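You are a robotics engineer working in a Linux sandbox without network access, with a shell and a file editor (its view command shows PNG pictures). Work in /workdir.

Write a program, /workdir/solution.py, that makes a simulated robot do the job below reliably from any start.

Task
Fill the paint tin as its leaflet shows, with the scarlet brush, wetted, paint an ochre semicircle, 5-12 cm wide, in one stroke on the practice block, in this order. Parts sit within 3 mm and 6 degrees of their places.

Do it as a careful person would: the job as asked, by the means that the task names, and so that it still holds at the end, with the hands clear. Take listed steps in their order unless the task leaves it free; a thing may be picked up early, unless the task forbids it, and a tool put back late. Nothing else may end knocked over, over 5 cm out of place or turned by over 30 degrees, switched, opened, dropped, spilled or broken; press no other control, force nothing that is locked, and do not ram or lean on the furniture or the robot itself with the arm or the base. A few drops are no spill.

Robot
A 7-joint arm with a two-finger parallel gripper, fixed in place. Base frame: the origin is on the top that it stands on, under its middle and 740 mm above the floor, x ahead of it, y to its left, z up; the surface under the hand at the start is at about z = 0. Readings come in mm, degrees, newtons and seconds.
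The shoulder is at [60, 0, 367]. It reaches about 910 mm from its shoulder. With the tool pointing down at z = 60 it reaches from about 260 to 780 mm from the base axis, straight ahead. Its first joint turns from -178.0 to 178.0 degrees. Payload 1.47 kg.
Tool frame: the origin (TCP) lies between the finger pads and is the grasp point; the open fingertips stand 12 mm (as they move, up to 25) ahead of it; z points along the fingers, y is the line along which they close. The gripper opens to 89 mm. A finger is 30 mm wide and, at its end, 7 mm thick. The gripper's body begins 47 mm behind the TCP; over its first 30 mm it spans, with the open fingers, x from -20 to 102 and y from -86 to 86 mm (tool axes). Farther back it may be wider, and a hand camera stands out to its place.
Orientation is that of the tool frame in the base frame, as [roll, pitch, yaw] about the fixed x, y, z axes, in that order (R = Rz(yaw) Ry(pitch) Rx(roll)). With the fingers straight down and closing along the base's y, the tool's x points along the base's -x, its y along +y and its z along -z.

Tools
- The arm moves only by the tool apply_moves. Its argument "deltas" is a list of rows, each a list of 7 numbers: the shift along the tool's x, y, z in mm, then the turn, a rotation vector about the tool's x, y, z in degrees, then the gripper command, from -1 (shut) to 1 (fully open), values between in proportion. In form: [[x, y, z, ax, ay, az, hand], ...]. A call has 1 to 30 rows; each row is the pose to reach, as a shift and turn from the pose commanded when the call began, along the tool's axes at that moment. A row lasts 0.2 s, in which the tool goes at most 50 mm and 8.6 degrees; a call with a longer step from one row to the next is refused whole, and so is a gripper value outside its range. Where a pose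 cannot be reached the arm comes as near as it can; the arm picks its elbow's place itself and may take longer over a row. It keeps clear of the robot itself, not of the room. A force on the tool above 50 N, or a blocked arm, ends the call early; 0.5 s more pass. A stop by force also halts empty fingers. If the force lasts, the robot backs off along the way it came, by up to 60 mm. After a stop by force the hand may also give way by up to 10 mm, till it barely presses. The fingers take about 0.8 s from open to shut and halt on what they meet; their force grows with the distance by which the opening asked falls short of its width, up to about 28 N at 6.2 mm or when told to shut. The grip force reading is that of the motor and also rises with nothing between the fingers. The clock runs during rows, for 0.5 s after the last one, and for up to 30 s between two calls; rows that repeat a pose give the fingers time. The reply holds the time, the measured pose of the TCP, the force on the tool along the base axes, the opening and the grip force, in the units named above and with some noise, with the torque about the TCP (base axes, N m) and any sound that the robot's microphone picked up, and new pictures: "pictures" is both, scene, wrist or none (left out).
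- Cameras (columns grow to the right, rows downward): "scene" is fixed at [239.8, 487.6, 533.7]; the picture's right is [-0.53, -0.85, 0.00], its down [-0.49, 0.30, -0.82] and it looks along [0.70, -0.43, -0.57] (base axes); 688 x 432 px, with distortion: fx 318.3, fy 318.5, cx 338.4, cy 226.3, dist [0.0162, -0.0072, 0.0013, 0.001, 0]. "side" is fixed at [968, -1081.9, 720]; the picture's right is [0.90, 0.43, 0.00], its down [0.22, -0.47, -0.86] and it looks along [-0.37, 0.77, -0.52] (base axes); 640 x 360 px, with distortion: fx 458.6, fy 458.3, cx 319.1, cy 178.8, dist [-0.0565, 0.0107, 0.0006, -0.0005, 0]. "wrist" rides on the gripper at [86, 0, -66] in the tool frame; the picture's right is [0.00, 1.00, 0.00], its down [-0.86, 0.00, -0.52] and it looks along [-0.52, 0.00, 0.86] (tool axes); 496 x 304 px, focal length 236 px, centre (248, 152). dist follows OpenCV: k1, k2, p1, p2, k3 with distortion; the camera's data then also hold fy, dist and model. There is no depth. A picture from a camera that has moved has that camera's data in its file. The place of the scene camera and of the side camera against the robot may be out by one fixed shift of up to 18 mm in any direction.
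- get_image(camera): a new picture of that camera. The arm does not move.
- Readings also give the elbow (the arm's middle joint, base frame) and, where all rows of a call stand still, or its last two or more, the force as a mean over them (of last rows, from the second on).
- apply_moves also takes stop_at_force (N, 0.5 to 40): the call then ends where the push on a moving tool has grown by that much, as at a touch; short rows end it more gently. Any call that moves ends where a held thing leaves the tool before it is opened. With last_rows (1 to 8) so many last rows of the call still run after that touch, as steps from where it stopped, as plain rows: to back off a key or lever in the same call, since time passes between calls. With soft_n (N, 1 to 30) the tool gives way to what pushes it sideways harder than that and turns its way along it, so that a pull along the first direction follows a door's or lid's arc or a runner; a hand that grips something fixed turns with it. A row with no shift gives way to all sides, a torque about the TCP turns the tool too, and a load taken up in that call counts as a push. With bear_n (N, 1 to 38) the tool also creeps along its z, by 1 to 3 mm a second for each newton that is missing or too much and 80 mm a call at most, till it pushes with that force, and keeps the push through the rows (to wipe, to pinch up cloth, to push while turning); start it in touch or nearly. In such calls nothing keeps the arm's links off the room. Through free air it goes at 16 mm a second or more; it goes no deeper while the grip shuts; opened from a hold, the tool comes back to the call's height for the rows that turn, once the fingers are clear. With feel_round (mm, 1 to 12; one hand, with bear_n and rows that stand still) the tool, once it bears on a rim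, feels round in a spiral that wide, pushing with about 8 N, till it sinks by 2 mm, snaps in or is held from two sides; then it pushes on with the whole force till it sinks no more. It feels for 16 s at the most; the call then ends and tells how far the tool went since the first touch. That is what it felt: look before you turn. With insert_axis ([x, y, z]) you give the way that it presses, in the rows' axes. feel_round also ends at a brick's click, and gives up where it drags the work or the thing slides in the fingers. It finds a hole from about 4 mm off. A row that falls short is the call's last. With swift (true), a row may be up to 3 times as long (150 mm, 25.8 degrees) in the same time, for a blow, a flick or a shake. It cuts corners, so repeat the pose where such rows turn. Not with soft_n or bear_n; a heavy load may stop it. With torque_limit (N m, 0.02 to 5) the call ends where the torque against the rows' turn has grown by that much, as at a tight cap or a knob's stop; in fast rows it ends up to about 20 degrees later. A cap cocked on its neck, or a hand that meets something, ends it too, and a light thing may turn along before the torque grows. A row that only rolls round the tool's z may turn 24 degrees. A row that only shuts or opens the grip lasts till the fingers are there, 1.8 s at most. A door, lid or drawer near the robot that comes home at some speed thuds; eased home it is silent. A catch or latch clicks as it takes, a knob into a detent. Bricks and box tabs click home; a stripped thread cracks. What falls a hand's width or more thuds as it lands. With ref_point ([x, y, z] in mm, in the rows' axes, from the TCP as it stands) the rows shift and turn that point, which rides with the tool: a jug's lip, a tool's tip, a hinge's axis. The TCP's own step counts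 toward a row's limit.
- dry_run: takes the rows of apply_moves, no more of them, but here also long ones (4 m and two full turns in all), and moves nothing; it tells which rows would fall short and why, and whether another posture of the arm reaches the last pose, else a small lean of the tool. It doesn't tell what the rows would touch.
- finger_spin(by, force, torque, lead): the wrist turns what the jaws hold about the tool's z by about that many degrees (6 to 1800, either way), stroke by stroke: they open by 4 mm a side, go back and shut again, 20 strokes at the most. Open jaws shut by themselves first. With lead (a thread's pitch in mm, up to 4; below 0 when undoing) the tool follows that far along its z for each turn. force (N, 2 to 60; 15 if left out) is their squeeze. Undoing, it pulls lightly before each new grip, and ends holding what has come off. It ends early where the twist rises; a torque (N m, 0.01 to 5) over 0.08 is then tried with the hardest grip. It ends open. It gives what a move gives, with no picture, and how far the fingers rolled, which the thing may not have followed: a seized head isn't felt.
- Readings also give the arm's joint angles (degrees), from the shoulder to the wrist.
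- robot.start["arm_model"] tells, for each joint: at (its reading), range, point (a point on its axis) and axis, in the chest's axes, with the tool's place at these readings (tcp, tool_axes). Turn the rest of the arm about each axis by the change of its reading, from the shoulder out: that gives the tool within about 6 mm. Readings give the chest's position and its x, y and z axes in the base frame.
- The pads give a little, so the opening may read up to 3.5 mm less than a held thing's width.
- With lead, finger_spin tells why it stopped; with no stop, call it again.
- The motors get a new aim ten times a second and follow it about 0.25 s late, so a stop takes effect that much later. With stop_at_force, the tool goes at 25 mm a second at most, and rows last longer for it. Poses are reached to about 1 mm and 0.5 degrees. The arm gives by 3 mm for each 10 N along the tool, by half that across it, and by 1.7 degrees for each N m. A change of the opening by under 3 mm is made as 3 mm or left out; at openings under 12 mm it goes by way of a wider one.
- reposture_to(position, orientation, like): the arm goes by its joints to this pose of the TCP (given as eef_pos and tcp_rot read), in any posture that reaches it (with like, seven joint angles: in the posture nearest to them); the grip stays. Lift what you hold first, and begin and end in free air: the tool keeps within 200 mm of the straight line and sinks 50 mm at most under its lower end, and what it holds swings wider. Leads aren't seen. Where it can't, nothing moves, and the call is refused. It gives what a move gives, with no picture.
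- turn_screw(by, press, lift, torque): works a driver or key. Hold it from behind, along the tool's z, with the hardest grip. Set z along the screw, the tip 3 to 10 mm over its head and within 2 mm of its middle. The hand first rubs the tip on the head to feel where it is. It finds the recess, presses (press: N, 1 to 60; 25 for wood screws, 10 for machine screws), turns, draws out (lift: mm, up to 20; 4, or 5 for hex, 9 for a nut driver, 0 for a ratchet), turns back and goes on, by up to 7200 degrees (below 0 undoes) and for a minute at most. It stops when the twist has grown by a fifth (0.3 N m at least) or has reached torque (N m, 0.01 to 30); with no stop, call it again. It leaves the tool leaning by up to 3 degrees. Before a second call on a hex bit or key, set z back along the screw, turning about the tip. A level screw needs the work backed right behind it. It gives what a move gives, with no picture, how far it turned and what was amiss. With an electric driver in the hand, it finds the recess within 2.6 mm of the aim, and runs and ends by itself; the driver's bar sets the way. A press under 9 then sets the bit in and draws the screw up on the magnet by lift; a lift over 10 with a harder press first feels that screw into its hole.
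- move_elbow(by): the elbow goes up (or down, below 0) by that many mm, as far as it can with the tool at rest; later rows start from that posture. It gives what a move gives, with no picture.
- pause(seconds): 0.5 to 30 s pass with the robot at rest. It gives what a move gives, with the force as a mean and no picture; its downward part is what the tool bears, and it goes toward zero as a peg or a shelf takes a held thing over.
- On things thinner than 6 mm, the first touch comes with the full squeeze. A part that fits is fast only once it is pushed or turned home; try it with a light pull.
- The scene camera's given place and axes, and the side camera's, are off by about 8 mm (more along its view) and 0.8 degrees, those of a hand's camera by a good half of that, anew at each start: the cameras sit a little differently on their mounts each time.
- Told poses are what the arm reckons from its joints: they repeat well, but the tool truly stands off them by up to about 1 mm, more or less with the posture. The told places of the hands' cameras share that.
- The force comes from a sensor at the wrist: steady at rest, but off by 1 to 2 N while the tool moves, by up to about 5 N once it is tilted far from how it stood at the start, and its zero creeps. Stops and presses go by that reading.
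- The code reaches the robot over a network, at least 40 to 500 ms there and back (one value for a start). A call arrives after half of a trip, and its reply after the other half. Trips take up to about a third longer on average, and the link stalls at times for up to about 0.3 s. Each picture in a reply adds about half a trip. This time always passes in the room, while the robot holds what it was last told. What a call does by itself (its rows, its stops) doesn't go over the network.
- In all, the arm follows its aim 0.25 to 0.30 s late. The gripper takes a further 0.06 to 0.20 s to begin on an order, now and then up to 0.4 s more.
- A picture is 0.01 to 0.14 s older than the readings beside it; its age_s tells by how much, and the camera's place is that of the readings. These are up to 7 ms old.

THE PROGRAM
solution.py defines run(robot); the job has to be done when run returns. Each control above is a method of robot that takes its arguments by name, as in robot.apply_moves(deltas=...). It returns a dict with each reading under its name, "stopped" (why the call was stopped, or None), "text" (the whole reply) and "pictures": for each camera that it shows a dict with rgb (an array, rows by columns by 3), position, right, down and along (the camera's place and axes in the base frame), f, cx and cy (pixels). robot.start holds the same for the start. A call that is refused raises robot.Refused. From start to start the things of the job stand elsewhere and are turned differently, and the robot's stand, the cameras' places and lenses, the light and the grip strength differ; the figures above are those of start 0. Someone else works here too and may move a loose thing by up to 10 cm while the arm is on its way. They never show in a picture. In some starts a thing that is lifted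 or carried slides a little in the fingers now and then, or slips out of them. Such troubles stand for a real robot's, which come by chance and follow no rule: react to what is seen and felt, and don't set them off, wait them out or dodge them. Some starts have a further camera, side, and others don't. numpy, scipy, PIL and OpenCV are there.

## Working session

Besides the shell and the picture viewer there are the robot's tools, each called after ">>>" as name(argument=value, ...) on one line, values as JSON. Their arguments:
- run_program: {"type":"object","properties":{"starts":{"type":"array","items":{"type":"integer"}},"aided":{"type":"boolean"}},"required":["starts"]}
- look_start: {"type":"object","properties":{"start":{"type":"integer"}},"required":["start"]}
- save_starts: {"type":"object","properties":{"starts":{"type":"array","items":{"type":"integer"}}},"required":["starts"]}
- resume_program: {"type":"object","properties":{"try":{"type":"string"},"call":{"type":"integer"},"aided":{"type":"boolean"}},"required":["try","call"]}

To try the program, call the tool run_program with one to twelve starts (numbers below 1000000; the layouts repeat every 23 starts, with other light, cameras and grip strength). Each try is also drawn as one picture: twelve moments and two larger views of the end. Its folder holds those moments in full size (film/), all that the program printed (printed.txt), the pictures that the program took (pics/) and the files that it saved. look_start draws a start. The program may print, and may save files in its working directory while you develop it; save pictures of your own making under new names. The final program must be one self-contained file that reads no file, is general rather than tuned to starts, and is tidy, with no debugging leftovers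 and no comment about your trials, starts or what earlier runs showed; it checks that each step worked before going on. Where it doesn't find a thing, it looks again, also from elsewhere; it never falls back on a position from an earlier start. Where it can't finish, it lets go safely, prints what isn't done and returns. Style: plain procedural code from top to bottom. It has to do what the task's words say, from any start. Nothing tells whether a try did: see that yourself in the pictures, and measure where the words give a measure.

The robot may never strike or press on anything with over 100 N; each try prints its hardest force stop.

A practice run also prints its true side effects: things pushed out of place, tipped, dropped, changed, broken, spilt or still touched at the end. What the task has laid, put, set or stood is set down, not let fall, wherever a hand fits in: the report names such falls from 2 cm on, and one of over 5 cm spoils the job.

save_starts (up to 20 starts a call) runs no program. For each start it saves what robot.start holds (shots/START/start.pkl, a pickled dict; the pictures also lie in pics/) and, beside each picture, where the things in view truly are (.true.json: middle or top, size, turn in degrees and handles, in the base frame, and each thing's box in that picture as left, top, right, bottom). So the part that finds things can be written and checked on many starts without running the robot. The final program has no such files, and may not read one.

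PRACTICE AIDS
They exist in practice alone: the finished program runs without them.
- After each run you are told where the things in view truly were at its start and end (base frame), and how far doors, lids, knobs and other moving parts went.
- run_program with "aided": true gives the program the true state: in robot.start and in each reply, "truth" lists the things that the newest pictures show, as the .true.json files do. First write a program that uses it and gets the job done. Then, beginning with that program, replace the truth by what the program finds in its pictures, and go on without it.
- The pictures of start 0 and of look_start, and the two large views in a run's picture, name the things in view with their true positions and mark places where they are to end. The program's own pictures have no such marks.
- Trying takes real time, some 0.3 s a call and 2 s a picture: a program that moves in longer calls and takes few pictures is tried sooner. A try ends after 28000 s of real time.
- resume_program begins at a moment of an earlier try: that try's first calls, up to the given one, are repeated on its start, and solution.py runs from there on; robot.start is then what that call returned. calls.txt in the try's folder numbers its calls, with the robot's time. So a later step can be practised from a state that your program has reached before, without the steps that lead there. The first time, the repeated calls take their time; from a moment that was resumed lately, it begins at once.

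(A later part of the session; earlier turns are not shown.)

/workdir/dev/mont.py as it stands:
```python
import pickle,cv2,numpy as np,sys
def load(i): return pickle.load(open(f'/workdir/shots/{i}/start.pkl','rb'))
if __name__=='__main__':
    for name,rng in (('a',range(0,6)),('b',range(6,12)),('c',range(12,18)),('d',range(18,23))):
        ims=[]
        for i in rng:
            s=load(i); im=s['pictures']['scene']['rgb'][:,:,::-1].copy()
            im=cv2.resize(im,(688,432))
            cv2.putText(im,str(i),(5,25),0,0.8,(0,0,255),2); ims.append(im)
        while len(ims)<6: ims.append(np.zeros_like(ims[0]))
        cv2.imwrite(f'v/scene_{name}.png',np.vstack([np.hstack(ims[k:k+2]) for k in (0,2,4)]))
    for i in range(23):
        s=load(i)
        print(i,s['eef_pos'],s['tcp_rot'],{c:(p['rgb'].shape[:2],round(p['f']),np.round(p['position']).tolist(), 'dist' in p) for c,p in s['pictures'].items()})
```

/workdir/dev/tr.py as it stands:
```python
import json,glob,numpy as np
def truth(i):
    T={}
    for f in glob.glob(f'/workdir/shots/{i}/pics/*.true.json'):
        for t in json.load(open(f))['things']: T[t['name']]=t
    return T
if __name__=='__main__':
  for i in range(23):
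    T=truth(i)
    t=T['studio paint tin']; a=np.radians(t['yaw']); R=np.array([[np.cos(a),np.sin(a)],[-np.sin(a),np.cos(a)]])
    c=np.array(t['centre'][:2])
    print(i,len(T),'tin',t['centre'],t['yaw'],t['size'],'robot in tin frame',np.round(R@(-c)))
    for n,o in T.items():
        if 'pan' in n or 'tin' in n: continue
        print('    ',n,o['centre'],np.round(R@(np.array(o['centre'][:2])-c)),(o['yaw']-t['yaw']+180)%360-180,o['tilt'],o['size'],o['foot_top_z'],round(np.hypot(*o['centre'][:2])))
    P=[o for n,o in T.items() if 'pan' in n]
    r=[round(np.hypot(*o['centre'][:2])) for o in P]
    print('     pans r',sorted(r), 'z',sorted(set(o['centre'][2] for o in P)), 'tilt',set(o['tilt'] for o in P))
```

View /workdir/runs/086_start152/film.png

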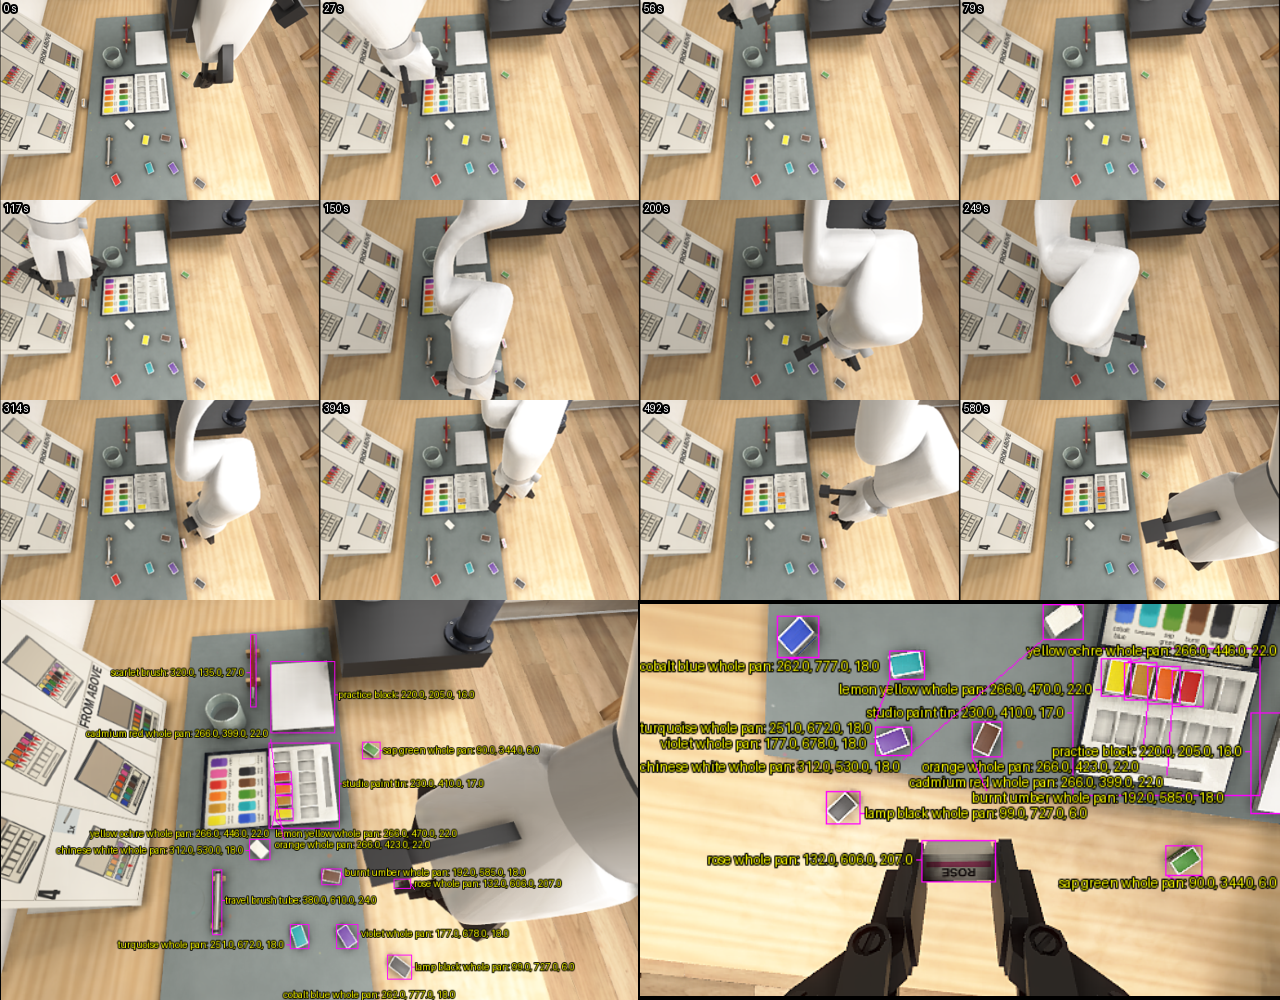

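```bash
cd /workdir && cat dev/p/b_arm.py
```

```text
# ---------------------------------------------------------------- arm model

def learn_arm(start):
    model, chest = start["arm_model"], np.array(start["chest position"])
    S["arm"] = {"at": np.array(model["at"]), "range": np.array(model["range"]),
                "point": np.array(model["point"]) + chest,
                "axis": np.array([unit(a) for a in model["axis"]]),
                "tcp": np.array(model["tcp"]) + chest,
                "tool": Rotation.from_matrix(np.array(model["tool_axes"]).T).as_matrix()}
    S["shoulder"] = S["arm"]["point"][1]


def forward(q):
    """The tool's position and rotation, and each joint's point and axis."""
    arm, R, t = S["arm"], np.eye(3), np.zeros(3)
    points, axes = np.empty((7, 3)), np.empty((7, 3))
    for i in range(7):
        points[i], axes[i] = R @ arm["point"][i] + t, R @ arm["axis"][i]
        R = R @ turn(arm["axis"][i], q[i] - arm["at"][i])
        t = points[i] - R @ arm["point"][i]
    return R @ arm["tcp"] + t, R @ arm["tool"], points, axes


def solve_near(p, R, seed, tidy=False):
    """Joint angles for a pose, from a seed; tidy also brings the elbow over the arm's plane."""
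    q, weight = np.array(seed, float), np.array([0, 0, 1, 0, 0.25, 0, 0])
    for step in range(45):
        here, axes_now, points, axes = forward(q)
        error = np.r_[p - here, 200 * cv2.Rodrigues(R @ axes_now.T)[0].ravel()]
        miss = np.linalg.norm(error)
        if miss < 0.2 and (not tidy or step > 10):
            return q
        if step > 20 and miss > 15:
            return None
        J = np.r_[np.cross(axes, here - points).T, 200 * axes.T]
        change = np.degrees(J.T @ np.linalg.solve(J @ J.T + 16 * np.eye(6), error))
        if tidy and step < 14:
            null = np.linalg.svd(J)[2][-1]
            change -= null * np.clip(0.7 * (null @ (weight * q)) / (null @ (weight * null) + 0.02), -10, 10)
        q += change * min(1.0, 25 / max(np.abs(change).max(), 1e-9))
    return None


def within_limits(q, margin=4.0):
    low, high = S["arm"]["range"].T
    return q is not None and np.all(q > low + margin) and np.all(q < high - margin) and q[3] > 28


def postures(p, R):
    """The elbow-up postures that reach a pose, the plainest first."""
    wrist = p - 247 * R[:, 2] - S["shoulder"]
    if np.linalg.norm(wrist) > 715:
        return []
    found, steep = [], R[2, 2] < -0.9
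    for fifth, sixth in ((0, 30 * steep), (90, 60), (-90, 60)):
        if steep and any(abs(q[2]) < 15 for q in found):
            break
        q = np.array([heading(wrist), 25, 0, 120, fifth, sixth, 0.0])
        M = forward(q)[1].T @ R
        q[6] = np.degrees(np.arctan2(M[1, 0] - M[0, 1], M[0, 0] + M[1, 1]))
        q = solve_near(p, R, q, tidy=True)
        if q is not None:
            q[::2] = wrap(q[::2])
            if within_limits(q) and abs(q[2]) < 60 and all(np.abs(q - k).max() > 15 for k in found):
                found.append(q)
    return sorted(found, key=awkwardness)


def awkwardness(q):
    return (0.3 * abs(q[2]) + 0.15 * abs(q[4]) + max(0, 55 - q[3]) + 2 * max(0, q[3] - 170)
            + 0.5 * max(0, abs(q[2]) - 25) + max(0, abs(q[6]) - 150) + max(0, abs(q[4]) - 150) + max(0, -q[5] - 75))


# ---------------------------------------------------------------- obstacles

def add_box(name, pose, half, margin=1.0):
    S["boxes"][name] = (np.array(pose[0], float), np.array(pose[1], float), np.array(half, float), margin)
    S["packed"] = {}


def drop_box(name):
    S["boxes"].pop(name, None)
    S["packed"] = {}


def box_between(name, frame, low, high, margin=1.0):
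    low, high = np.array(low, float), np.array(high, float)
    add_box(name, (to_base(frame, (low + high) / 2), frame[1]), (high - low) / 2, margin)


def room_around(balls, ignore=()):
    """The least free distance between balls (x, y, z, radius) and the known obstacles."""
    key = tuple(ignore)
    if key not in S["packed"]:
        kept = [box for name, box in S["boxes"].items() if name not in ignore]
        S["packed"][key] = [np.array(column) for column in zip(*kept)]
    centre, axes, half, margin = S["packed"][key]
    over = np.abs((balls[None, :, :3] - centre[:, None]) @ axes) - half[:, None]
    distance = np.linalg.norm(np.maximum(over, 0), axis=2) + np.minimum(over.max(axis=2), 0)
    return float((distance - balls[:, 3] - margin[:, None]).min())


def hand_balls(gap):
    """Balls in the tool frame that cover the hand at an opening."""
    key = round(gap)
    if key not in S["hands"]:
        tip, half = tip_ahead(key), key / 2
        side = [[x, half + y, tip - z, 0] for x in (-15, -7.5, 0, 7.5, 15)
                for y, z in ((0, 0), (7, 0), (0, 7), (7, 7), (0, 16), (13, 16), (13, 30), (0, 30))]
        side += [[x, half + 8, tip - 48, 12] for x in (-8, 8)]
        side += [[0, half * 0.85 + 26, tip - 60, 13], [0, half * 0.72 + 43, tip - 78, 14]]
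        side += [[x, y, -49, 3] for x in (-23, 23) for y in (0, 25, 49)]
        side += [[0, 26, -74, 29], [0, 22, -106, 35], [0, 16, -136, 40]]
        middle = [[91, 0, -83, 24], [60, 0, -108, 14], [-42, 0, -102, 30],
                  [0, 0, -172, 52], [0, 0, -215, 46], [0, 0, -255, 48]]
        S["hands"][key] = np.r_[side, np.array(side) * [1, -1, 1, 1], middle]
    return S["hands"][key]


def hand_room(p, R, gap, ignore=(), load=None):
    balls = hand_balls(gap) if load is None else np.r_[hand_balls(gap), load]
    return room_around(np.c_[balls[:, :3] @ R.T + p, balls[:, 3]], ignore)


def arm_room(points):
    along = np.linspace(0, 1, 5)[:, None]
    return room_around(np.c_[points[5] + along * (points[3] - points[5]), [68, 78, 72, 72, 80]], ("column",))


def posture_room(q, gap, ignore=(), load=None):
    p, R, points, _ = forward(q)
    return min(hand_room(p, R, gap, ignore, load), arm_room(points))


def posture_for(p, R, gap, ignore=(), load=None, room=0.0):
    """A posture for the pose in which hand and arm are free, or None."""
    if hand_room(p, R, gap, ignore, load) >= room:
        for q in postures(p, R):
            if arm_room(forward(q)[2]) >= 0:
                return q
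    return None


def follow_poses(q, poses, gap, ignore=(), load=None, room=0.0, margin=2.0):
    """The posture after passing through the poses from q, or None if one is blocked or out of reach."""
    for p, R in poses:
        q = solve_near(p, R, q)
        if not within_limits(q, margin) or posture_room(q, gap, ignore, load) < room:
            return None
    return q


def stand_obstacles():
    base = flat_pose(0, 0, 0)
    box_between("table", base, [-2000, -2000, -100], [2000, 2000, 0])
    box_between("stand", base, [-141, -132, 67], [141, 219, 101], 4)
    box_between("foot", base, [-100, -100, 0], [100, 110, 70], 4)
    box_between("column", base, [-15, -75, 100], [135, 75, 470], 8)
    box_between("post", base, [-135, 140, 100], [-65, 210, 900], 8)


# ---------------------------------------------------------------- moving

def command(name, **arguments):
    try:
        reply = getattr(S["robot"], name)(**arguments)
    except S["robot"].Refused as refusal:
        raise Trouble(f"{name} was refused: {refusal}")
    S["now"] = reply
    return reply


def tool_pose():
    now = S["now"]
    return np.array(now["eef_pos"], float), Rotation.from_euler("xyz", now["tcp_rot"], degrees=True).as_matrix()


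def joints():
    return np.array(S["now"]["joint angles"], float)


def opening():
    return float(S["now"]["finger_gap"])


def run_rows(poses, **options):
    """One call through the poses; tells whether something stopped it."""
    here, axes = tool_pose()
    rows = [[float(v) for v in (*(axes.T @ (p - here)), *rotation_vector(axes.T @ R), S["grip"])]
            for p, R in poses]
    return bool(command("apply_moves", deltas=rows, **options)["stopped"])


def move_to(p, R=None, step=30.0, **options):
    """Move straight to a pose; tells whether something stopped the move."""
    while True:
        here, axes = tool_pose()
        spin = rotation_vector(axes.T @ (axes if R is None else R))
        count = int(max(1, np.ceil(np.linalg.norm(p - here) / step), np.ceil(np.linalg.norm(spin) / 7)))
        parts = [i / count for i in range(1, min(count, 29) + 1)]
        poses = [(here + (p - here) * t, axes @ turn(spin, t)) for t in parts + parts[-1:]]
        stopped = run_rows(poses, **options)
        if stopped or count <= 29:
            return stopped


def move_by(shift, step=30.0, **options):
    return move_to(tool_pose()[0] + shift, None, step, **options)


def set_opening(gap):
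    S["grip"] = float(np.clip(gap / 44.5 - 1, -1, 1))
    run_rows([tool_pose()] * 2)


def way_is_free(route, gap, load):
    """Whether the straight joint moves through the postures keep off all obstacles."""
    first, last = (posture_room(q, gap, (), load) for q in (route[0], route[-1]))
    start, end = forward(route[0])[0], forward(route[-1])[0]
    for a, b in zip(route, route[1:]):
        count = int(np.ceil(np.abs((b - a) * [3, 3, 2, 2, 1, 1, 0.5]).max() / 4)) + 1
        for t in np.arange(1, count + 1) / count:
            q = a + t * (b - a)
            p = forward(q)[0]
            need = min(7, first - 1 + 0.1 * np.linalg.norm(p - start), last - 1 + 0.1 * np.linalg.norm(p - end))
            if posture_room(q, gap, (), load) < need:
                return False
    return True


def plan_way(begin, goal, gap, load):
    """Postures from begin to goal, over the lowest of several arches that is free."""
    start, end = forward(begin)[0], forward(goal)[0]
    count = int(np.ceil(np.abs((goal - begin) * [1 / 30, 1 / 25, 1 / 45, 1 / 40, 1 / 60, 1 / 45, 1 / 165]).max()))
    for lift, pull in ((0, 0), (20, 0), (45, 0), (45, 70), (90, 0), (90, 90), (160, 60), (160, 170), (240, 220)):
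        parts = [i / count for i in range(1, count)]
        route = [begin]
        for t in ([0] + parts + [1] if lift else parts):
            q = begin + t * (goal - begin)
            p, R = forward(q)[:2]
            outward = (p - S["shoulder"]) * [1, 1, 0]
            p = p - unit(outward) * np.clip(np.linalg.norm(outward) - 330, -pull, pull)
            p[2] = start[2] + t * (end[2] - start[2]) + lift
            route.append(solve_near(p, R, q))
        route.append(goal)
        if all(within_limits(q, 1) for q in route[1:]) and way_is_free(route, gap, load):
            return route[1:]
    return None


def swing(begin, end):
    """Go along one leg of a way; tells whether something stopped the arm.

    It goes by its joints. Where that is refused, or is not free from a posture that the arm has taken up
    by itself, the tool follows the planned leg in rows.
    """
    p, R = forward(end)[:2]
    if np.abs(joints() - begin).max() < 20 or way_is_free([joints(), end], opening(), S["load"]):
        with contextlib.suppress(Trouble):
            angles = Rotation.from_matrix(R).as_euler("xyz", degrees=True).tolist()
            return bool(command("reposture_to", position=p.tolist(), orientation=angles, like=end.tolist())["stopped"])
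    count = int(np.abs(end - begin) @ [3, 3, 2, 2, 1, 1, 1] / 7) + 3
    way = [forward(begin + t * (end - begin))[:2] for t in np.linspace(0, 1, count)]
    for first in range(0, count, 20):
        poses = way[first:first + 20]
        if run_rows(poses + poses[-1:]) or np.linalg.norm(tool_pose()[0] - poses[-1][0]) > 5:
            return True
    return False


def find_way(begin, goal, gap, load):
    """A free way between two postures, if need be through an upright one, or None."""
    route = plan_way(begin, goal, gap, load)
    for part in (0.5, 0, 1):
        if route is None:
            first, *_, last = begin + part * (goal - begin)
            upright = np.array([first, 0, 0, 130, 0, 50, last])
            legs = plan_way(begin, upright, gap, load), plan_way(upright, goal, gap, load)
            route = None if None in legs else legs[0] + legs[1]
    return route


def travel_if_free(goal):
    """Go through free air to a posture, with whatever is held: False if there is no way, or no posture."""
    route = None if goal is None else find_way(joints(), goal, opening(), S["load"])
    if route is None:
        return False
    for begin, end in zip([joints()] + route, route):
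        if swing(begin, end):
            raise Trouble(f"the arm stopped on its way ({S['now']['stopped'] or 'it fell short'})")
    return True


def travel(goal):
    if not travel_if_free(goal):
        raise Trouble("no free way")


def effort(q):
    return awkwardness(q) + 0.12 * np.abs((q - joints()) * [1, 1, 1, 1, 1, 1, 0.6]).max()
```

```bash
cd /workdir && cat dev/p/g_fill.py
```

```text
# ---------------------------------------------------------------- taking and setting down

def lowest(R, gap, load=None):
    """How far below the TCP the hand and its load reach."""
    balls = hand_balls(gap) if load is None else np.r_[hand_balls(gap), load]
    return -float((balls[:, :3] @ R[2] - balls[:, 3]).min())


def plan_reach(p, R, gap, ignore=(), load=None, top=HOVER):
    """How to come down to a pose with the fingers at an opening, or None where the arm cannot."""
    ignore = (*ignore, "clutter")
    q = posture_for(p, R, gap, ignore)
    if q is not None:
        rise = max(top + lowest(R, gap, load) - p[2], 12)
        for way in (UP - R[2, 1] * R[:, 1], -R[:, 2]):
            lift = way * rise / way[2]
            hover = follow_poses(q, [(p + lift * t, R) for t in (0.1, 0.25, 0.5, 0.75, 1)], gap, ignore)
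            if hover is not None and posture_room(hover, gap, (), load) > 2:
                return {"tool": (p, R), "gap": gap, "lift": lift, "hover": hover, "load": load}
    return None


def hover_over(reach):
    """Go to the top of a reach with empty fingers, and take a picture there."""
    set_opening(reach["gap"])
    travel(reach["hover"])
    return look()


def take(reach, width):
    """Come down on a thing, shut the fingers on it and lift it."""
    p, R = reach["tool"]
    move_to(p + reach["lift"], R)
    S["way out"] = p + reach["lift"]
    if move_to(p, R, 5, stop_at_force=5):
        raise Trouble("the fingers met something on the way down")
    set_opening(0)
    if abs(opening() - width) > 2:
        set_opening(reach["gap"])
        raise Trouble("the fingers did not shut on the thing")
    S["load"], S["width"] = reach["load"], opening()
    withdraw(12)
    check_hold()


def check_hold():
    if opening() < S["width"] - 3:
        raise Trouble("the thing slipped out of the fingers")


def withdraw(step=20):
    if S["way out"] is not None:
        move_to(S["way out"], None, step)
        S["way out"] = None


def touch_down(p, R, force, beyond=4.0):
    """Lower what is held towards a pose until it touches: how far above the pose that was."""
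    move_to(np.array([p[0], p[1], tool_pose()[0][2]]), R)
    move_to(p - beyond * UP, R, 1.5, stop_at_force=force)
    check_hold()
    return tool_pose()[0][2] - p[2]


def let_go(gap):
    set_opening(gap)
    S["load"] = S["held"] = None
    withdraw()


def carry_to(reach):
    if reach is None:
        raise Trouble("the place cannot be reached")
    travel(reach["hover"])
    S["way out"] = reach["tool"][0] + reach["lift"]
    check_hold()


def free_places(clearance):
    """Level places on the mat or in front of it, with room round them and in easy reach, nearest first."""
    here, places = tool_pose()[0], []
    for place in to_base(S["mat"], grid_points(np.arange(-360, 361, 20), np.arange(-280, 141, 20), (0,))):
        above = np.array([[*place[:2], 18, clearance], [*place[:2], 140, 115]])
        if (320 < np.linalg.norm((place - S["shoulder"])[:2]) < 600
                and room_around(above, ("table", "mat", "clutter")) > 0
                and on_mat(place, clearance) == on_mat(place, -clearance)):
            places.append(place + UP * MAT_TOP * on_mat(place))
    return sorted(places, key=lambda place: np.linalg.norm(place - here) + np.linalg.norm(place - S["tin"][0]))


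def set_aside(tilt, clearance=50):
    """Lay what is held on a free place, with the tool at a tilt: the place.

    Where it touches too high, something has come to lie there, and another place is tried.
    """
    load, gap, yaw = S["load"], opening() + 12, heading(tool_pose()[1][:, 1]) + 90
    middle, occupied = load[:, :3].mean(axis=0), []
    for place in free_places(clearance)[:60]:
        if any(np.linalg.norm(place - other) < clearance + 20 for other in occupied):
            continue
        reaches = []
        for R in (hand_down(yaw + more, tilt) for more in range(0, 360, 45)):
            p = place - R @ middle * [1, 1, 0] - UP * (load[:, :3] @ R[2] - load[:, 3]).min()
            reaches.append(plan_reach(p, R, gap, (), load))
        if any(reaches):
            reach = min(filter(None, reaches), key=lambda option: effort(option["hover"]))
            carry_to(reach)
            if touch_down(*reach["tool"], 3, 8) < 6 or len(occupied) == 2:
                let_go(gap)
                return place
            occupied.append(place)
            withdraw()
    raise Trouble("no free place")


def recover():
    """After a step that failed: back off, and set down or let go of what is in the fingers."""
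    try:
        command("pause", seconds=0.5)
        lost = S["load"] is not None and opening() < S["width"] - 3
        was_held, place = S["held"], tool_pose()[0]
        if lost:
            S["load"] = S["held"] = None
        withdraw()
        if S["held"] == "pan":
            examine(set_aside(S["laying tilt"]))
        elif S["held"] == "tube":
            lay_tube_aside()
        elif S["held"] == "brush":
            return_brush()
        else:
            set_opening(50)
            if lost and was_held == "pan":
                find_tin_again()
                look_round(place)
    except Trouble as trouble:
        print(f"While backing off: {trouble}")


def keep_trying(step, tries, *arguments):
    """Repeat a step until it reports that it is done, or the same trouble keeps coming back."""
    troubles = []
    for _ in range(tries):
        try:
            if S["held"] is None and step(*arguments):
                return True
            if S["held"] is not None:
                recover()
        except Trouble as trouble:
            print(f"Trying again: {trouble}")
            recover()
            troubles.append(str(trouble))
            if troubles.count(troubles[-1]) == 6:
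                break
    return False


# ---------------------------------------------------------------- filling the tin

def pan_width(side):
    return 2 * PAN[int(side % 180 == 0)]


def grip_on_pan(pose, grip):
    """The tool's pose on a pan.

    A grip is (side, tilt, skew, aside, depth). Side 0 or 180 takes the pan by its ends and 90 or 270
    by its long sides. With a skew the pads meet these faces at an angle, and set the pan straight as
    they shut. Aside and depth place the fingertips from the pan's middle, along the tool's x and z.
    """
    side, tilt, skew, aside, depth = grip
    R = pose[1] @ hand_down(side, tilt) @ about_x(skew)
    return pose[0] + R @ [aside, 0, depth - tip_ahead(pan_width(side))], R


def plan_grip(pan, grip):
    tool, width = grip_on_pan(pan["pose"], grip), pan_width(grip[0])
    if any(np.linalg.norm(p - tool[0]) < 7 and R[:, 2] @ tool[1][:, 2] > 0.97 and abs(R[:, 1] @ tool[1][:, 1]) > 0.9
           for p, R in S["failed grips"]):
        return None
    corners = to_local(tool, to_base(pan["pose"], grid_points((-1, 1), (-1, 1), (-1, 1)) * PAN))
    for spare in (14, 7):
        reach = plan_reach(*tool, width + spare, (pan["box"],), np.c_[corners, np.zeros(8)])
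        if reach is not None:
            return {**reach, "grip": grip, "cost": 0.1 * effort(reach["hover"]) + 3 * (spare < 10)}
    return None


def seating_grip(i, side):
    """The grip by the top of the ends in which a pan goes into its well, clear of its neighbours."""
    shift = 3 * ((i % 6 > 0 and i - 1 in S["seated"]) - (i % 6 < 5 and i + 1 in S["seated"]))
    return side, 0, 0, shift * (1 if side == 0 else -1), 5 - PAN[2]


def seating_tool(i, side):
    centre, R = well_pose(i)
    return grip_on_pan((centre - UP * S["tin"][0][2], R), seating_grip(i, side))


def plan_seating(i, side, load=None):
    return plan_reach(*seating_tool(i, side), 36, (), load)


def direct_plan(i, pan):
    """A grip in which a flat pan can go straight to its well, or None."""
    if pan["colour"] == i and tilt_of(pan["pose"]) < 1:
        for side in ((180, 0) if i % 6 < 3 else (0, 180)):
            plans = [plan_grip(pan, (taken_from, *seating_grip(i, side)[1:])) for taken_from in (0, 180)]
            if any(plans) and plan_seating(i, side):
                return {**min(filter(None, plans), key=lambda plan: plan["cost"]), "laying tilt": 0, "side": side}
    return None


def deepest_grip(pan, *grip):
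    """How deep the fingers can go round a pan before they meet something."""
    width, ignore = pan_width(grip[0]), (pan["box"], "clutter")
    for depth in np.arange(6, -10, -0.75):
        p, R = grip_on_pan(pan["pose"], (*grip, depth))
        if all(hand_room(p, R, gap, ignore) > 0.3 for gap in (width + 7, width)):
            return depth
    return -20


def ways_to_lay(side, tilt, upside_down):
    """The tool's tilts for laying down a pan held in a grip, each with a cost.

    A pan that is let go at a roll of up to 40 degrees falls flat. One that cannot be turned so far
    at once is put on its long side, to be taken again.
    """
    rolls = {} if upside_down else {0: 0, 15: 1.2, 30: 2.4, 40: 5}
    if side % 180 == 0:
        rolls.update({80: 31, 90: 30, 100: 31})
    ways = [(wrap(tilt - sign * roll), cost) for roll, cost in rolls.items() for sign in (1, -1)]
    return [(laying, cost + 0.02 * abs(laying)) for laying, cost in ways if -45 <= laying <= 50]


def turning_grips(pan, side, tilt, skew):
    """The grips at one attitude that hold enough of a pan: (cost, grip, tilt for laying it down), best first."""
    down = -(pan["pose"][1] @ hand_down(side, tilt) @ about_x(skew))[2, 2]
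    ways = ways_to_lay(side, tilt, tilt_of(pan["pose"]) > 135)
    if down < 0.4 or not ways:
        return []
    across, lost = pan_width(side + 90) / 2, pan_width(side) / 2 * np.sin(np.radians(abs(skew)))
    face = grid_points(np.arange(0.5 - across, across), (0,), np.arange(-5, 6)) @ hand_down(0, tilt)
    grips = []
    for aside in range(-16, 17, 4):
        free = deepest_grip(pan, side, tilt, skew, aside)
        for laying, cost in ways:
            up = hand_down(0, laying)[2]
            depth = min(free, (aside * up[0] - 15 * abs(up[0]) - (face @ up).min() - 1) / -up[2])
            area = np.sum(within(face[:, 0], face[:, 2], (aside, depth - lost - 8), (15, 8)))
            if area >= 15:
                grips.append((cost + 500 / area + 6 * (1 - down), (side, tilt, skew, aside, depth), laying))
    return sorted(grips)


def turning_plan(pan):
    """A grip in which a pan that cannot go straight to its well can be laid down better, or None."""
    plans = []
    for skews in ((0,), (12, -12), (24, -24)):
        for side, tilt, skew in itertools.product(range(0, 360, 90), range(-180, 180, 10), skews):
            for cost, grip, laying in turning_grips(pan, side, tilt, skew)[:9:3]:
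                plan = plan_grip(pan, grip)
                if plan is not None:
                    plans.append({**plan, "cost": plan["cost"] + cost + 0.5 * abs(skew), "laying tilt": laying})
                    break
        if any(plan["cost"] < 30 + 25 * (tilt_of(pan["pose"]) > 135) for plan in plans):
            break
    return min(plans, key=lambda plan: plan["cost"], default=None)


def take_pan(pan, plan):
    """Look at a pan once more and take it; False if it lies so differently that a new plan is due."""
    check_pan(pan, hover_over(plan))
    p, R = grip_on_pan(pan["pose"], plan["grip"])
    if np.linalg.norm(p - plan["tool"][0]) > 3.5 or np.linalg.norm(rotation_vector(R.T @ plan["tool"][1])) > 6:
        return False
    forget_pan(pan)
    S["laying tilt"] = plan["laying tilt"]
    try:
        take({**plan, "tool": (p, R)}, pan_width(plan["grip"][0]))
    except Trouble:
        S["load"] = None
        S["failed grips"].append((p, R))
        set_opening(plan["gap"])
        withdraw()
        look_round(pan["pose"][0])
        raise
    S["held"] = "pan"
    return True


def lower_into_tin(pose_for, plan_for, play):
    """Carry what is held over its place in the tin and lower it until it is down at the right height."""
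    for _ in range(2):
        carry_to(plan_for())
        if check_tin(look()):
            break
    else:
        raise Trouble("the tin could not be measured")
    p, R = pose_for()
    for offset in ((0, 0, 0), (2, 0, 0), (-2, 0, 0), (0, 2, 0), (0, -2, 0)):
        if touch_down(p + R @ offset * [1, 1, 0], R, 3.5) < play:
            return
        move_by(4 * UP)
    raise Trouble("it did not go into its place")


def sits_in_well(i, view):
    """Whether paint of the right colour shows squarely in a well; white paint has no outline to go by."""
    centre, R = well_pose(i)
    shifts = grid_points(np.arange(-5, 6), np.arange(-5, 6), (0,))
    best = shifts[pan_scores([view], centre + shifts, np.tile(R, (len(shifts), 1, 1)), 0.6)[:, 2].argmax()]
    return colour_of([view], (centre, R)) == i and (i == WHITE or np.linalg.norm(best) < 3.1)


def note_seated(i):
    S["seated"].add(i)
    set_tin(S["tin"])
    return True


def fill_well(i):
    """One step towards having a pan in its well: True once it is there."""
    if pan_for(i) is None:
        search_for_pans(lambda: pan_for(i) is not None)
    pan = pan_for(i)
    if pan["colour"] == i and tilt_of(pan["pose"]) < 1 and np.linalg.norm(pan["pose"][0] - well_pose(i)[0]) < 2.5:
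        forget_pan(pan)
        return note_seated(i)
    plan = direct_plan(i, pan) or turning_plan(pan)
    if plan is None:
        S["failed grips"].clear()
        forget_pan(pan)
        if pan["colour"] == i:
            examine(pan["pose"][0])
        raise Trouble("no way to grip the pan")
    if not take_pan(pan, plan):
        return False
    S["failed grips"].clear()
    if "side" not in plan:
        examine(set_aside(plan["laying tilt"]))
        return False
    lower_into_tin(lambda: seating_tool(i, plan["side"]), lambda: plan_seating(i, plan["side"], S["load"]), 3)
    let_go(36)
    view = look()
    check_tin(view)
    if sits_in_well(i, view) or sits_in_well(i, look_at(well_pose(i)[0], 165)):
        return note_seated(i)
    examine(well_pose(i)[0])
    raise Trouble("the pan did not show as seated")


# ---------------------------------------------------------------- the tube

def band_darkness(inner, band, outer):
    return np.minimum((inner + outer) / 2 - band, 3 * (outer - band))


def tube_likeness(rgb, pitch):
    """For each spot of a picture from above: how clearly a pale bar with a dark band at each end lies along it."""
    def mean_over(image, length, width):
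        means = cv2.blur(image, (int(length / pitch) | 1, int(width / pitch) | 1))
        return lambda x, y: np.roll(means, (-round(y / pitch), -round(x / pitch)), (0, 1))

    pale, light = rgb.min(axis=2), rgb.max(axis=2)
    body, edge, band = mean_over(pale, 26, 4), mean_over(pale, 26, 1), mean_over(light, 2, 7)
    beside = sum(np.min([edge(0, side * y) for y in (4, 5, 7)], axis=0) for side in (-1, 1)) / 2
    ridge = body(0, 0) - beside
    signs = [np.min([np.roll(ridge, round(x / pitch), 1) for x in (-26, 0, 26)], axis=0)]
    for side in (-1, 1):
        inner, middle, outer = (band(side * (BAND + k), 0) for k in (-3, 0, 3))
        dark = np.minimum(band_darkness(inner, middle, outer), body(0, 0) - middle)
        signs.append(cv2.dilate(dark, np.ones((1, int(9 / pitch)), np.uint8)))
    return np.cbrt(np.prod(np.maximum(signs, 0), axis=0))


def tube_guesses(views, frame, level, reach, pitch, yaws):
    """For each turn from a frame, the place within reach that looks most like the tube: (score, pose), best first."""
    points = level_grid(frame, (-reach - 60,) * 2, (reach + 60,) * 2, level + TUBE_RADIUS, pitch)
    rgb, known = from_above(views, points)
    known &= to_local(S["mat"], points)[..., 1] < S["mat half"][1] + 35
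    rgb, rim, found = filled(rgb, known), int(60 / pitch), []
    for yaw in yaws:
        turned = cv2.warpAffine(rgb, cv2.getRotationMatrix2D((len(rgb) // 2,) * 2, yaw, 1), rgb.shape[:2])
        _, score, _, spot = cv2.minMaxLoc(tube_likeness(turned, pitch)[rim:-rim, rim:-rim])
        R = frame[1] @ about_z(yaw)
        found.append((score, (frame[0] * [1, 1, 0] + R @ [*(np.array(spot) * pitch - reach), 0], R)))
    return sorted(found, key=lambda guess: -guess[0])


def measure_tube(view, guess, level):
    """The tube's pose and the height of its middle, from the dark bands at its ends; None if it doesn't show."""
    score, axis = tube_guesses([view], guess, level, 12, 0.5, range(-10, 11))[0]
    if score < TUBE_LIKENESS:
        return None
    bands = []
    for side in (-1, 1):
        patch = level_grid(axis, (side * BAND - 14, -7), (side * BAND + 14, 7), level + TUBE_RADIUS, 0.25)[:, ::side]
        rgb, visible = seen_at(view, patch)
        shade = cv2.blur(rgb.mean(axis=2), (7, 25))
        dip = band_darkness(shade[:, :-24], shade[:, 12:-12], shade[:, 24:]) * visible[:, 12:-12]
        dip[:14] = dip[-14:] = 0
        innermost = np.argmax(dip.max(axis=0) > max(18, 0.5 * dip.max()) - 0.1)
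        if dip.max() < 18 or not visible[14:-14, innermost:innermost + 32].all():
            return None
        dip[:, innermost + 16:] = 0
        weight = np.maximum(dip - 0.75 * dip.max(), 0)[..., None]
        bands.append((patch[:, 12:-12] * weight).sum(axis=(0, 1)) / weight.sum())
    eye, run = view["pose"][0], bands[1] - bands[0]
    middle = eye + (np.mean(bands, axis=0) - eye) * 2 * BAND / np.linalg.norm(run)
    return flat_pose(*middle[:2], heading(run)), middle[2] - TUBE_RADIUS


def note_tube(pose, level):
    set_thing("tube", pose)
    S["tube level"] = level


def tube_places():
    """Where to look for the tube: where it was, and then wherever the bench shows something like it."""
    yield S["tube"]
    for height, slant in ((300, None), (240, S["tin"][1] @ [0, 0.35, -1])):
        guesses, tried = tube_guesses(survey(height, slant), S["tin"], GROOVE_LEVEL, 450, 1.25, range(0, 180, 2)), []
        for _, pose in guesses:
            if len(tried) < 4 and all(np.linalg.norm(pose[0] - place) > 25 for place in tried):
                tried.append(pose[0])
                yield pose


def tries_at(pose):
    return sum(np.linalg.norm((p - pose[0])[:2]) < 6 for p, _ in S["failed grips"])


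def find_tube():
    """Measure the tube from straight above, leaving out places where it could not be taken."""
    for guess in tube_places():
        level = max(levels_near(guess[0], 0)) + TUBE_RADIUS + 3
        for distance in (200, 260):
            seen = measure_tube(look_at(guess[0] + UP * level, distance), guess, level)
            if seen is not None and tries_at(seen[0]) < 3:
                return note_tube(*seen)
    S["failed grips"].clear()
    raise Trouble("the tube was not found")


def grip_on_tube(pose, level, side, along, roll=0):
    """The tool's pose with the fingertips well below the tube's axis, or as low as the ground allows."""
    R = pose[1] @ about_x(roll) @ hand_down(side)
    ground = TRAY_TOP if over_tray(pose[0]) else MAT_TOP * on_mat(pose[0])
    tips = max(level - S["tin"][0][2] - 3.3, ground + 1.2)
    return to_base(pose, [along, 0, tips]) - R[:, 2] * tip_ahead(9), R


def groove_pose():
    return to_base(S["tin"], [*GROOVE, 0]) * [1, 1, 0], S["tin"][1]


def plan_tube_grip(pose, level):
    """A grip as near the tube's middle as can be; one that has an end in the groove is taken near the other."""
    places = 0, 15, -15, 30, -30
    if over_tray(pose[0]) and level < TRAY_TOP + 3:
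        places = [np.copysign(30, (pose[0] - groove_pose()[0]) @ pose[1][:, 0])]
    for roll, gap, along in itertools.product((0, 20, -20), (30, 18), places):
        plans = []
        for side in (0, 180):
            tool = grip_on_tube(pose, level, side, along, roll)
            axis = to_local(tool, to_base(pose, grid_points(np.linspace(-46, 46, 7), (0,), (level,))))
            reach = plan_reach(*tool, gap, ("tube",), np.c_[axis, [TUBE_RADIUS] * 7])
            plans += [] if reach is None else [{**reach, "grip": (side, along, roll)}]
        if plans:
            return min(plans, key=lambda plan: effort(plan["hover"]))
    raise Trouble("no way to grip the tube")


def take_tube():
    """Look at the tube once more and take it; False if it seems to lie differently."""
    S["failed grips"].append(S["tube"])
    plan = plan_tube_grip(S["tube"], S["tube level"])
    seen = measure_tube(hover_over(plan), S["tube"], S["tube level"])
    if seen is not None and abs(seen[1] - S["tube level"]) < 2.5:
        note_tube(*seen)
    elif tries_at(S["tube"]) < 2:
        return False
    p, R = grip_on_tube(S["tube"], S["tube level"], *plan["grip"])
    if np.linalg.norm(p - plan["tool"][0]) > 4:
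        return False
    drop_box("tube")
    take({**plan, "tool": (p, R)}, 2 * TUBE_RADIUS)
    S["held"] = "tube"
    S["failed grips"].clear()
    return True


def lay_tube_aside():
    place = set_aside(0, 70)
    note_tube(flat_pose(*place[:2], heading(tool_pose()[1][:, 0])), place[2] + TUBE_RADIUS)


def tube_in_groove():
    off = to_local(S["tin"], S["tube"][0] + UP * S["tube level"]) - [*GROOVE, GROOVE_LEVEL]
    return np.all(np.abs(off) < (3, 2.2, 1.5))


def stow_tube():
    """One try at laying the tube in the groove: True once it shows there."""
    def over_groove():
        return grip_on_tube(groove_pose(), GROOVE_LEVEL, side, S["load"][:, 0].mean() * (1 if side else -1))

    find_tube()
    if tube_in_groove() or not take_tube():
        return tube_in_groove()
    side = 180 * (tool_pose()[1][:, 0] @ S["tin"][1][:, 0] < 0)
    if plan_reach(*over_groove(), 15, (), S["load"]) is None:
        side = 180 - side
    lower_into_tin(over_groove, lambda: plan_reach(*over_groove(), 15, (), S["load"]), 0.3)
    let_go(15)
    note_tube(groove_pose(), GROOVE_LEVEL)
    set_opening(40)
    view = look()
    check_tin(view)
    seen = measure_tube(view, groove_pose(), GROOVE_LEVEL)
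    if seen is None:
        raise Trouble("the tube does not show in the groove")
    note_tube(*seen)
    return tube_in_groove()
```

```bash
cd /workdir && cat dev/p/y_main.py; sed -n 232,256p runs/086_start152/calls.txt | cut -c1-200; cat dev/fake.py | head -80; cat dev/off.py; ls dev/p
```

```text
# ---------------------------------------------------------------- the job

def set_up(robot):
    S.clear()
    S.update({"robot": robot, "now": robot.start, "grip": 1.0, "load": None, "held": None, "way out": None,
              "boxes": {}, "packed": {}, "hands": {}, "mount": np.zeros(6), "edges": pan_edges(),
              "seated": set(), "pans": [], "failed grips": [], "figures": {}, "numbers": itertools.count(),
              "chance": np.random.default_rng(0)})
    learn_arm(robot.start)
    stand_obstacles()


def get_bearings():
    """Find the tin, settle the camera's mounting on it, and go over the bench round it."""
    set_tin(find_tin())
    room_obstacles()
    set_tin(calibrate(S["tin"]))
    room_obstacles()
    S["survey"] = views = survey(300)
    S["white"] = white_balance(views)
    find_mat(views)
    for name in THINGS:
        frame = S["tin"][0] * [1, 1, 0], S["tin"][1]
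        pose = locate_thing(name, views, frame, 450) or locate_thing(name, survey(240), frame, 450)
        if pose is None:
            raise Trouble(f"the {name} was not found")
        set_thing(name, pose)
    for name in RESTS:
        note_rests(name)
    S["tube level"], S["brush home"] = TUBE_LEVEL, S["brush"]
    keep_above(CLUTTER_TOP)
    examine_spots(loose_spots(views), lambda: len(S["pans"]) == len(NAMES))
    return True


def stand_clear():
    withdraw()
    for height in (150, 80, 40):
        p, R = tool_pose()
        q = follow_poses(joints(), [(p + UP * height * t, R) for t in (0.3, 0.6, 1)], opening(), ("clutter",))
        if q is not None:
            move_by(UP * height)
            return


def run(robot):
    set_up(robot)
    steps = [("finding the things", get_bearings, 2)]
    steps += [(f"the {name} pan", fill_well, 16, i) for i, name in enumerate(NAMES)]
    steps += [("the tube", stow_tube, 12), ("the semicircle", paint, 6), ("putting the brush back", put_brush_away, 4)]
    for done, (_, *step) in enumerate(steps):
        if not keep_trying(*step):
            print("Not done: " + ", ".join(name for name, *_ in steps[done:]))
            break
    else:
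        print("The tin is filled and the semicircle is painted.")
    try:
        if S["held"] is not None:
            recover()
        stand_clear()
    except Trouble as trouble:
        print(f"The hand could not be moved clear: {trouble}")
232 504.6 s apply_moves
233 506.3 s apply_moves
234 508.2 s apply_moves
235 510.2 s reposture_to
236 511.3 s apply_moves
237 512.8 s apply_moves
238 518.1 s apply_moves
239 519.5 s apply_moves
240 521.0 s apply_moves
241 522.0 s apply_moves
242 525.5 s apply_moves
243 527.1 s reposture_to
244 528.7 s reposture_to
245 529.8 s apply_moves
246 531.2 s apply_moves
247 534.4 s apply_moves
248 536.2 s apply_moves
249 538.0 s apply_moves
250 540.3 s pause
251 542.6 s pause
252 544.9 s pause
253 547.2 s pause
254 549.6 s pause
255 551.9 s pause
256 554.2 s pause
# kinematic stand-in for the robot (planning tests)
class Fake:
    class Refused(Exception): pass
    def __init__(s,start):
        s.start=start; s.q=np.array(start['joint angles'],float); s.gap=88.8; s.calls=0; s.minroom=99; s.log=[]
    def reply(s,stopped=None):
        p,R=forward(s.q)[:2]; s.calls+=1
        return {'eef_pos':p.tolist(),'tcp_rot':Rotation.from_matrix(R).as_euler('xyz',degrees=True).tolist(),'joint angles':s.q.tolist(),'finger_gap':s.gap,'stopped':stopped,'wrist_force':[0,0,0],'grasp_force':0,
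          'pictures':{'wrist':{'rgb':np.zeros((304,496,3),'u1'),'position':p+R@CAMERA_AT,'right':(R@CAMERA_AXES)[:,0],'down':(R@CAMERA_AXES)[:,1],'along':(R@CAMERA_AXES)[:,2],'f':236,'cx':248,'cy':152}}}
    def reposture_to(s,position,orientation,like):
        s.q=np.array(like,float); return s.reply()
    def apply_moves(s,deltas,**k):
        p0,R0=forward(s.q)[:2]
        for r in deltas:
            q=solve_near(p0+R0@r[:3],R0@turn(r[3:6],1),s.q)
            if q is None: print('ROW UNREACHABLE'); break
            s.q=q; s.gap=(r[6]+1)*44.5
        return s.reply()
    def get_image(s,camera): return s.reply()
def fake(i):
    st=offline(i); S['robot']=Fake(st); T=truth(i); t=T['studio paint tin']
    return T,flat_pose(*t['centre'][:2],t['yaw'])
import sys,glob,pickle,time
sys.path.insert(0,'/workdir/dev')
for f in sorted(glob.glob('/workdir/dev/p/[a-y]_*.py')): exec(compile(open(f).read(),f,'exec'))
from mont import load
from tr import truth
np.set_printoptions(suppress=True,precision=2,linewidth=170)
def offline(i):
    s=load(i); S.clear(); S.update(now=s, grip=1.0, load=None, boxes={}, packed={}, hands={}, mount=np.zeros(6), seated=set(), pans=[], chance=np.random.default_rng(0), edges=pan_edges())
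    learn_arm(s); stand_obstacles(); return s

import json
def data(i):
    f=sorted(glob.glob(f'/workdir/runs/*_start{i}/data.pkl'))[-1]; D=pickle.load(open(f,'rb')); offline(i); S['mount']=D['mount']; set_tin(D['tin'])
    for v in D['survey']+D['cup']+[v for n,vs in D['close'] for v in vs]: v['rgb']=v['rgb'].astype('f4')
    S['white']=white_balance(D['survey'])
    return D
def picview(d,n,gap=88.8):
    p=json.load(open(f'{d}/pics/{n}_wrist.json')); p['rgb']=cv2.imread(f'{d}/pics/{n}_wrist.png')[:,:,::-1]
    v=make_view(p); R=v['told'][1]@CAMERA_AXES.T
    return hand_view(p,(v['told'][0]-R@CAMERA_AT,R),gap)
def picnames(d): return sorted(f.split('/')[-1].split('_')[0] for f in glob.glob(d+'/pics/*_wrist.png'))
def tile(ims,cols,name='a'):
    ims=[np.clip(i,0,255).astype('u1') for i in ims]
    while len(ims)%cols: ims.append(ims[0]*0)
    cv2.imwrite(f'/workdir/v/{name}.png',np.vstack([np.hstack(ims[k:k+cols]) for k in range(0,len(ims),cols)])[:,:,::-1])
def dbg(d):
    D=pickle.load(open(glob.glob(f'/workdir/runs/{d}*/dbg.pkl')[-1],'rb')); S.clear(); S.update(D['S']); S['packed']={}; S['numbers']=itertools.count(100)
    for v in D['views']: v['rgb']=v['rgb'].astype('f4')
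    return D['views']
a_head.py
b_arm.py
c_cam.py
d_survey.py
e_pan.py
f_find.py
g_fill.py
h_paint.py
y_main.py
z_collect.py
```

```bash
cd /workdir && cat dev/build.sh; ls dev/*.py | head -150 | tr '\n' ' '; cat dev/z_sw.py 2>/dev/null | head -60
```

```text
#!/bin/bash
cd /workdir; cat dev/p/[a-y]_*.py "$@" > solution.py; python3 -m py_compile solution.py; wc -l solution.py
dev/cal.py dev/crops.py dev/e1.py dev/e2.py dev/e3.py dev/e4.py dev/e5.py dev/e6.py dev/e7.py dev/e_tube.py dev/ed.py dev/fake.py dev/geo.py dev/h_paint_clutch.py dev/h_paint_stop.py dev/kin.py dev/lay.py dev/lay2.py dev/lib0.py dev/mont.py dev/moved.py dev/new_tube.py dev/off.py dev/rect.py dev/rev.py dev/review.py dev/show.py dev/sol_v1.py dev/sol_v2.py dev/sol_v3.py dev/sol_v4.py dev/sol_v5.py dev/sol_v6.py dev/sol_v7.py dev/sol_v8.py dev/t1.py dev/t10.py dev/t11.py dev/t12.py dev/t13.py dev/t14.py dev/t15.py dev/t16.py dev/t17.py dev/t18.py dev/t19.py dev/t2.py dev/t20.py dev/t21.py dev/t22.py dev/t23.py dev/t24.py dev/t25.py dev/t26.py dev/t27.py dev/t28.py dev/t29.py dev/t3.py dev/t30.py dev/t31.py dev/t32.py dev/t33.py dev/t34.py dev/t35.py dev/t36.py dev/t37.py dev/t38.py dev/t39.py dev/t4.py dev/t40.py dev/t41.py dev/t42.py dev/t43.py dev/t44.py dev/t45.py dev/t46.py dev/t47.py dev/t48.py dev/t49.py dev/t5.py dev/t50.py dev/t51.py dev/t52.py dev/t53.py dev/t54.py dev/t55.py dev/t56.py dev/t57.py dev/t58.py dev/t6.py dev/t7.py dev/t70.py dev/t71.py dev/t72.py dev/t73.py dev/t74.py dev/t75.py dev/t76.py dev/t77.py dev/t78.py dev/t79.py dev/t8.py dev/t80.py dev/t81.py dev/t82.py dev/t83.py dev/t84.py dev/t85.py dev/t86.py dev/t87.py dev/t88.py dev/t89.py dev/t9.py dev/t90.py dev/t91.py dev/t92.py dev/t93.py dev/t94.py dev/t95.py dev/tr.py dev/tr2.py dev/z_debug.py dev/z_e.py dev/z_e2.py dev/z_fb.py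 dev/z_first.py dev/z_paint.py dev/z_r2.py dev/z_r3.py dev/z_r4.py dev/z_r5.py dev/z_res.py dev/z_sw.py dev/z_x.py 

import pickle
np.set_printoptions(suppress=True, precision=0, linewidth=170)
_swing, _command, _wet = swing_to, command, wet_brush
def command(name, **k):
    try:
        return _command(name, **k)
    except Trouble as e:
        print("REFUSED", round(S["now"]["time"]), str(e)[:330]); raise
def swing_to(q):
    b = joints(); r = _swing(q)
    if np.abs(joints() - q).max() > 6 or S["held"] == "brush":
        print("swing", round(S["now"]["time"]), "from", b, "to", q, "got", joints(), "p", tool_pose()[0], r)
    return r
def wet_brush():
    pickle.dump({k: v for k, v in S.items() if k not in ("robot", "numbers", "survey", "now")} | {"now": {k: v for k, v in S["now"].items() if k != "pictures"}}, open("state.pkl", "wb"))
    _wet()
    raise SystemExit
_run = run
def run(robot):
    try: _run(robot)
    except SystemExit: pass
```

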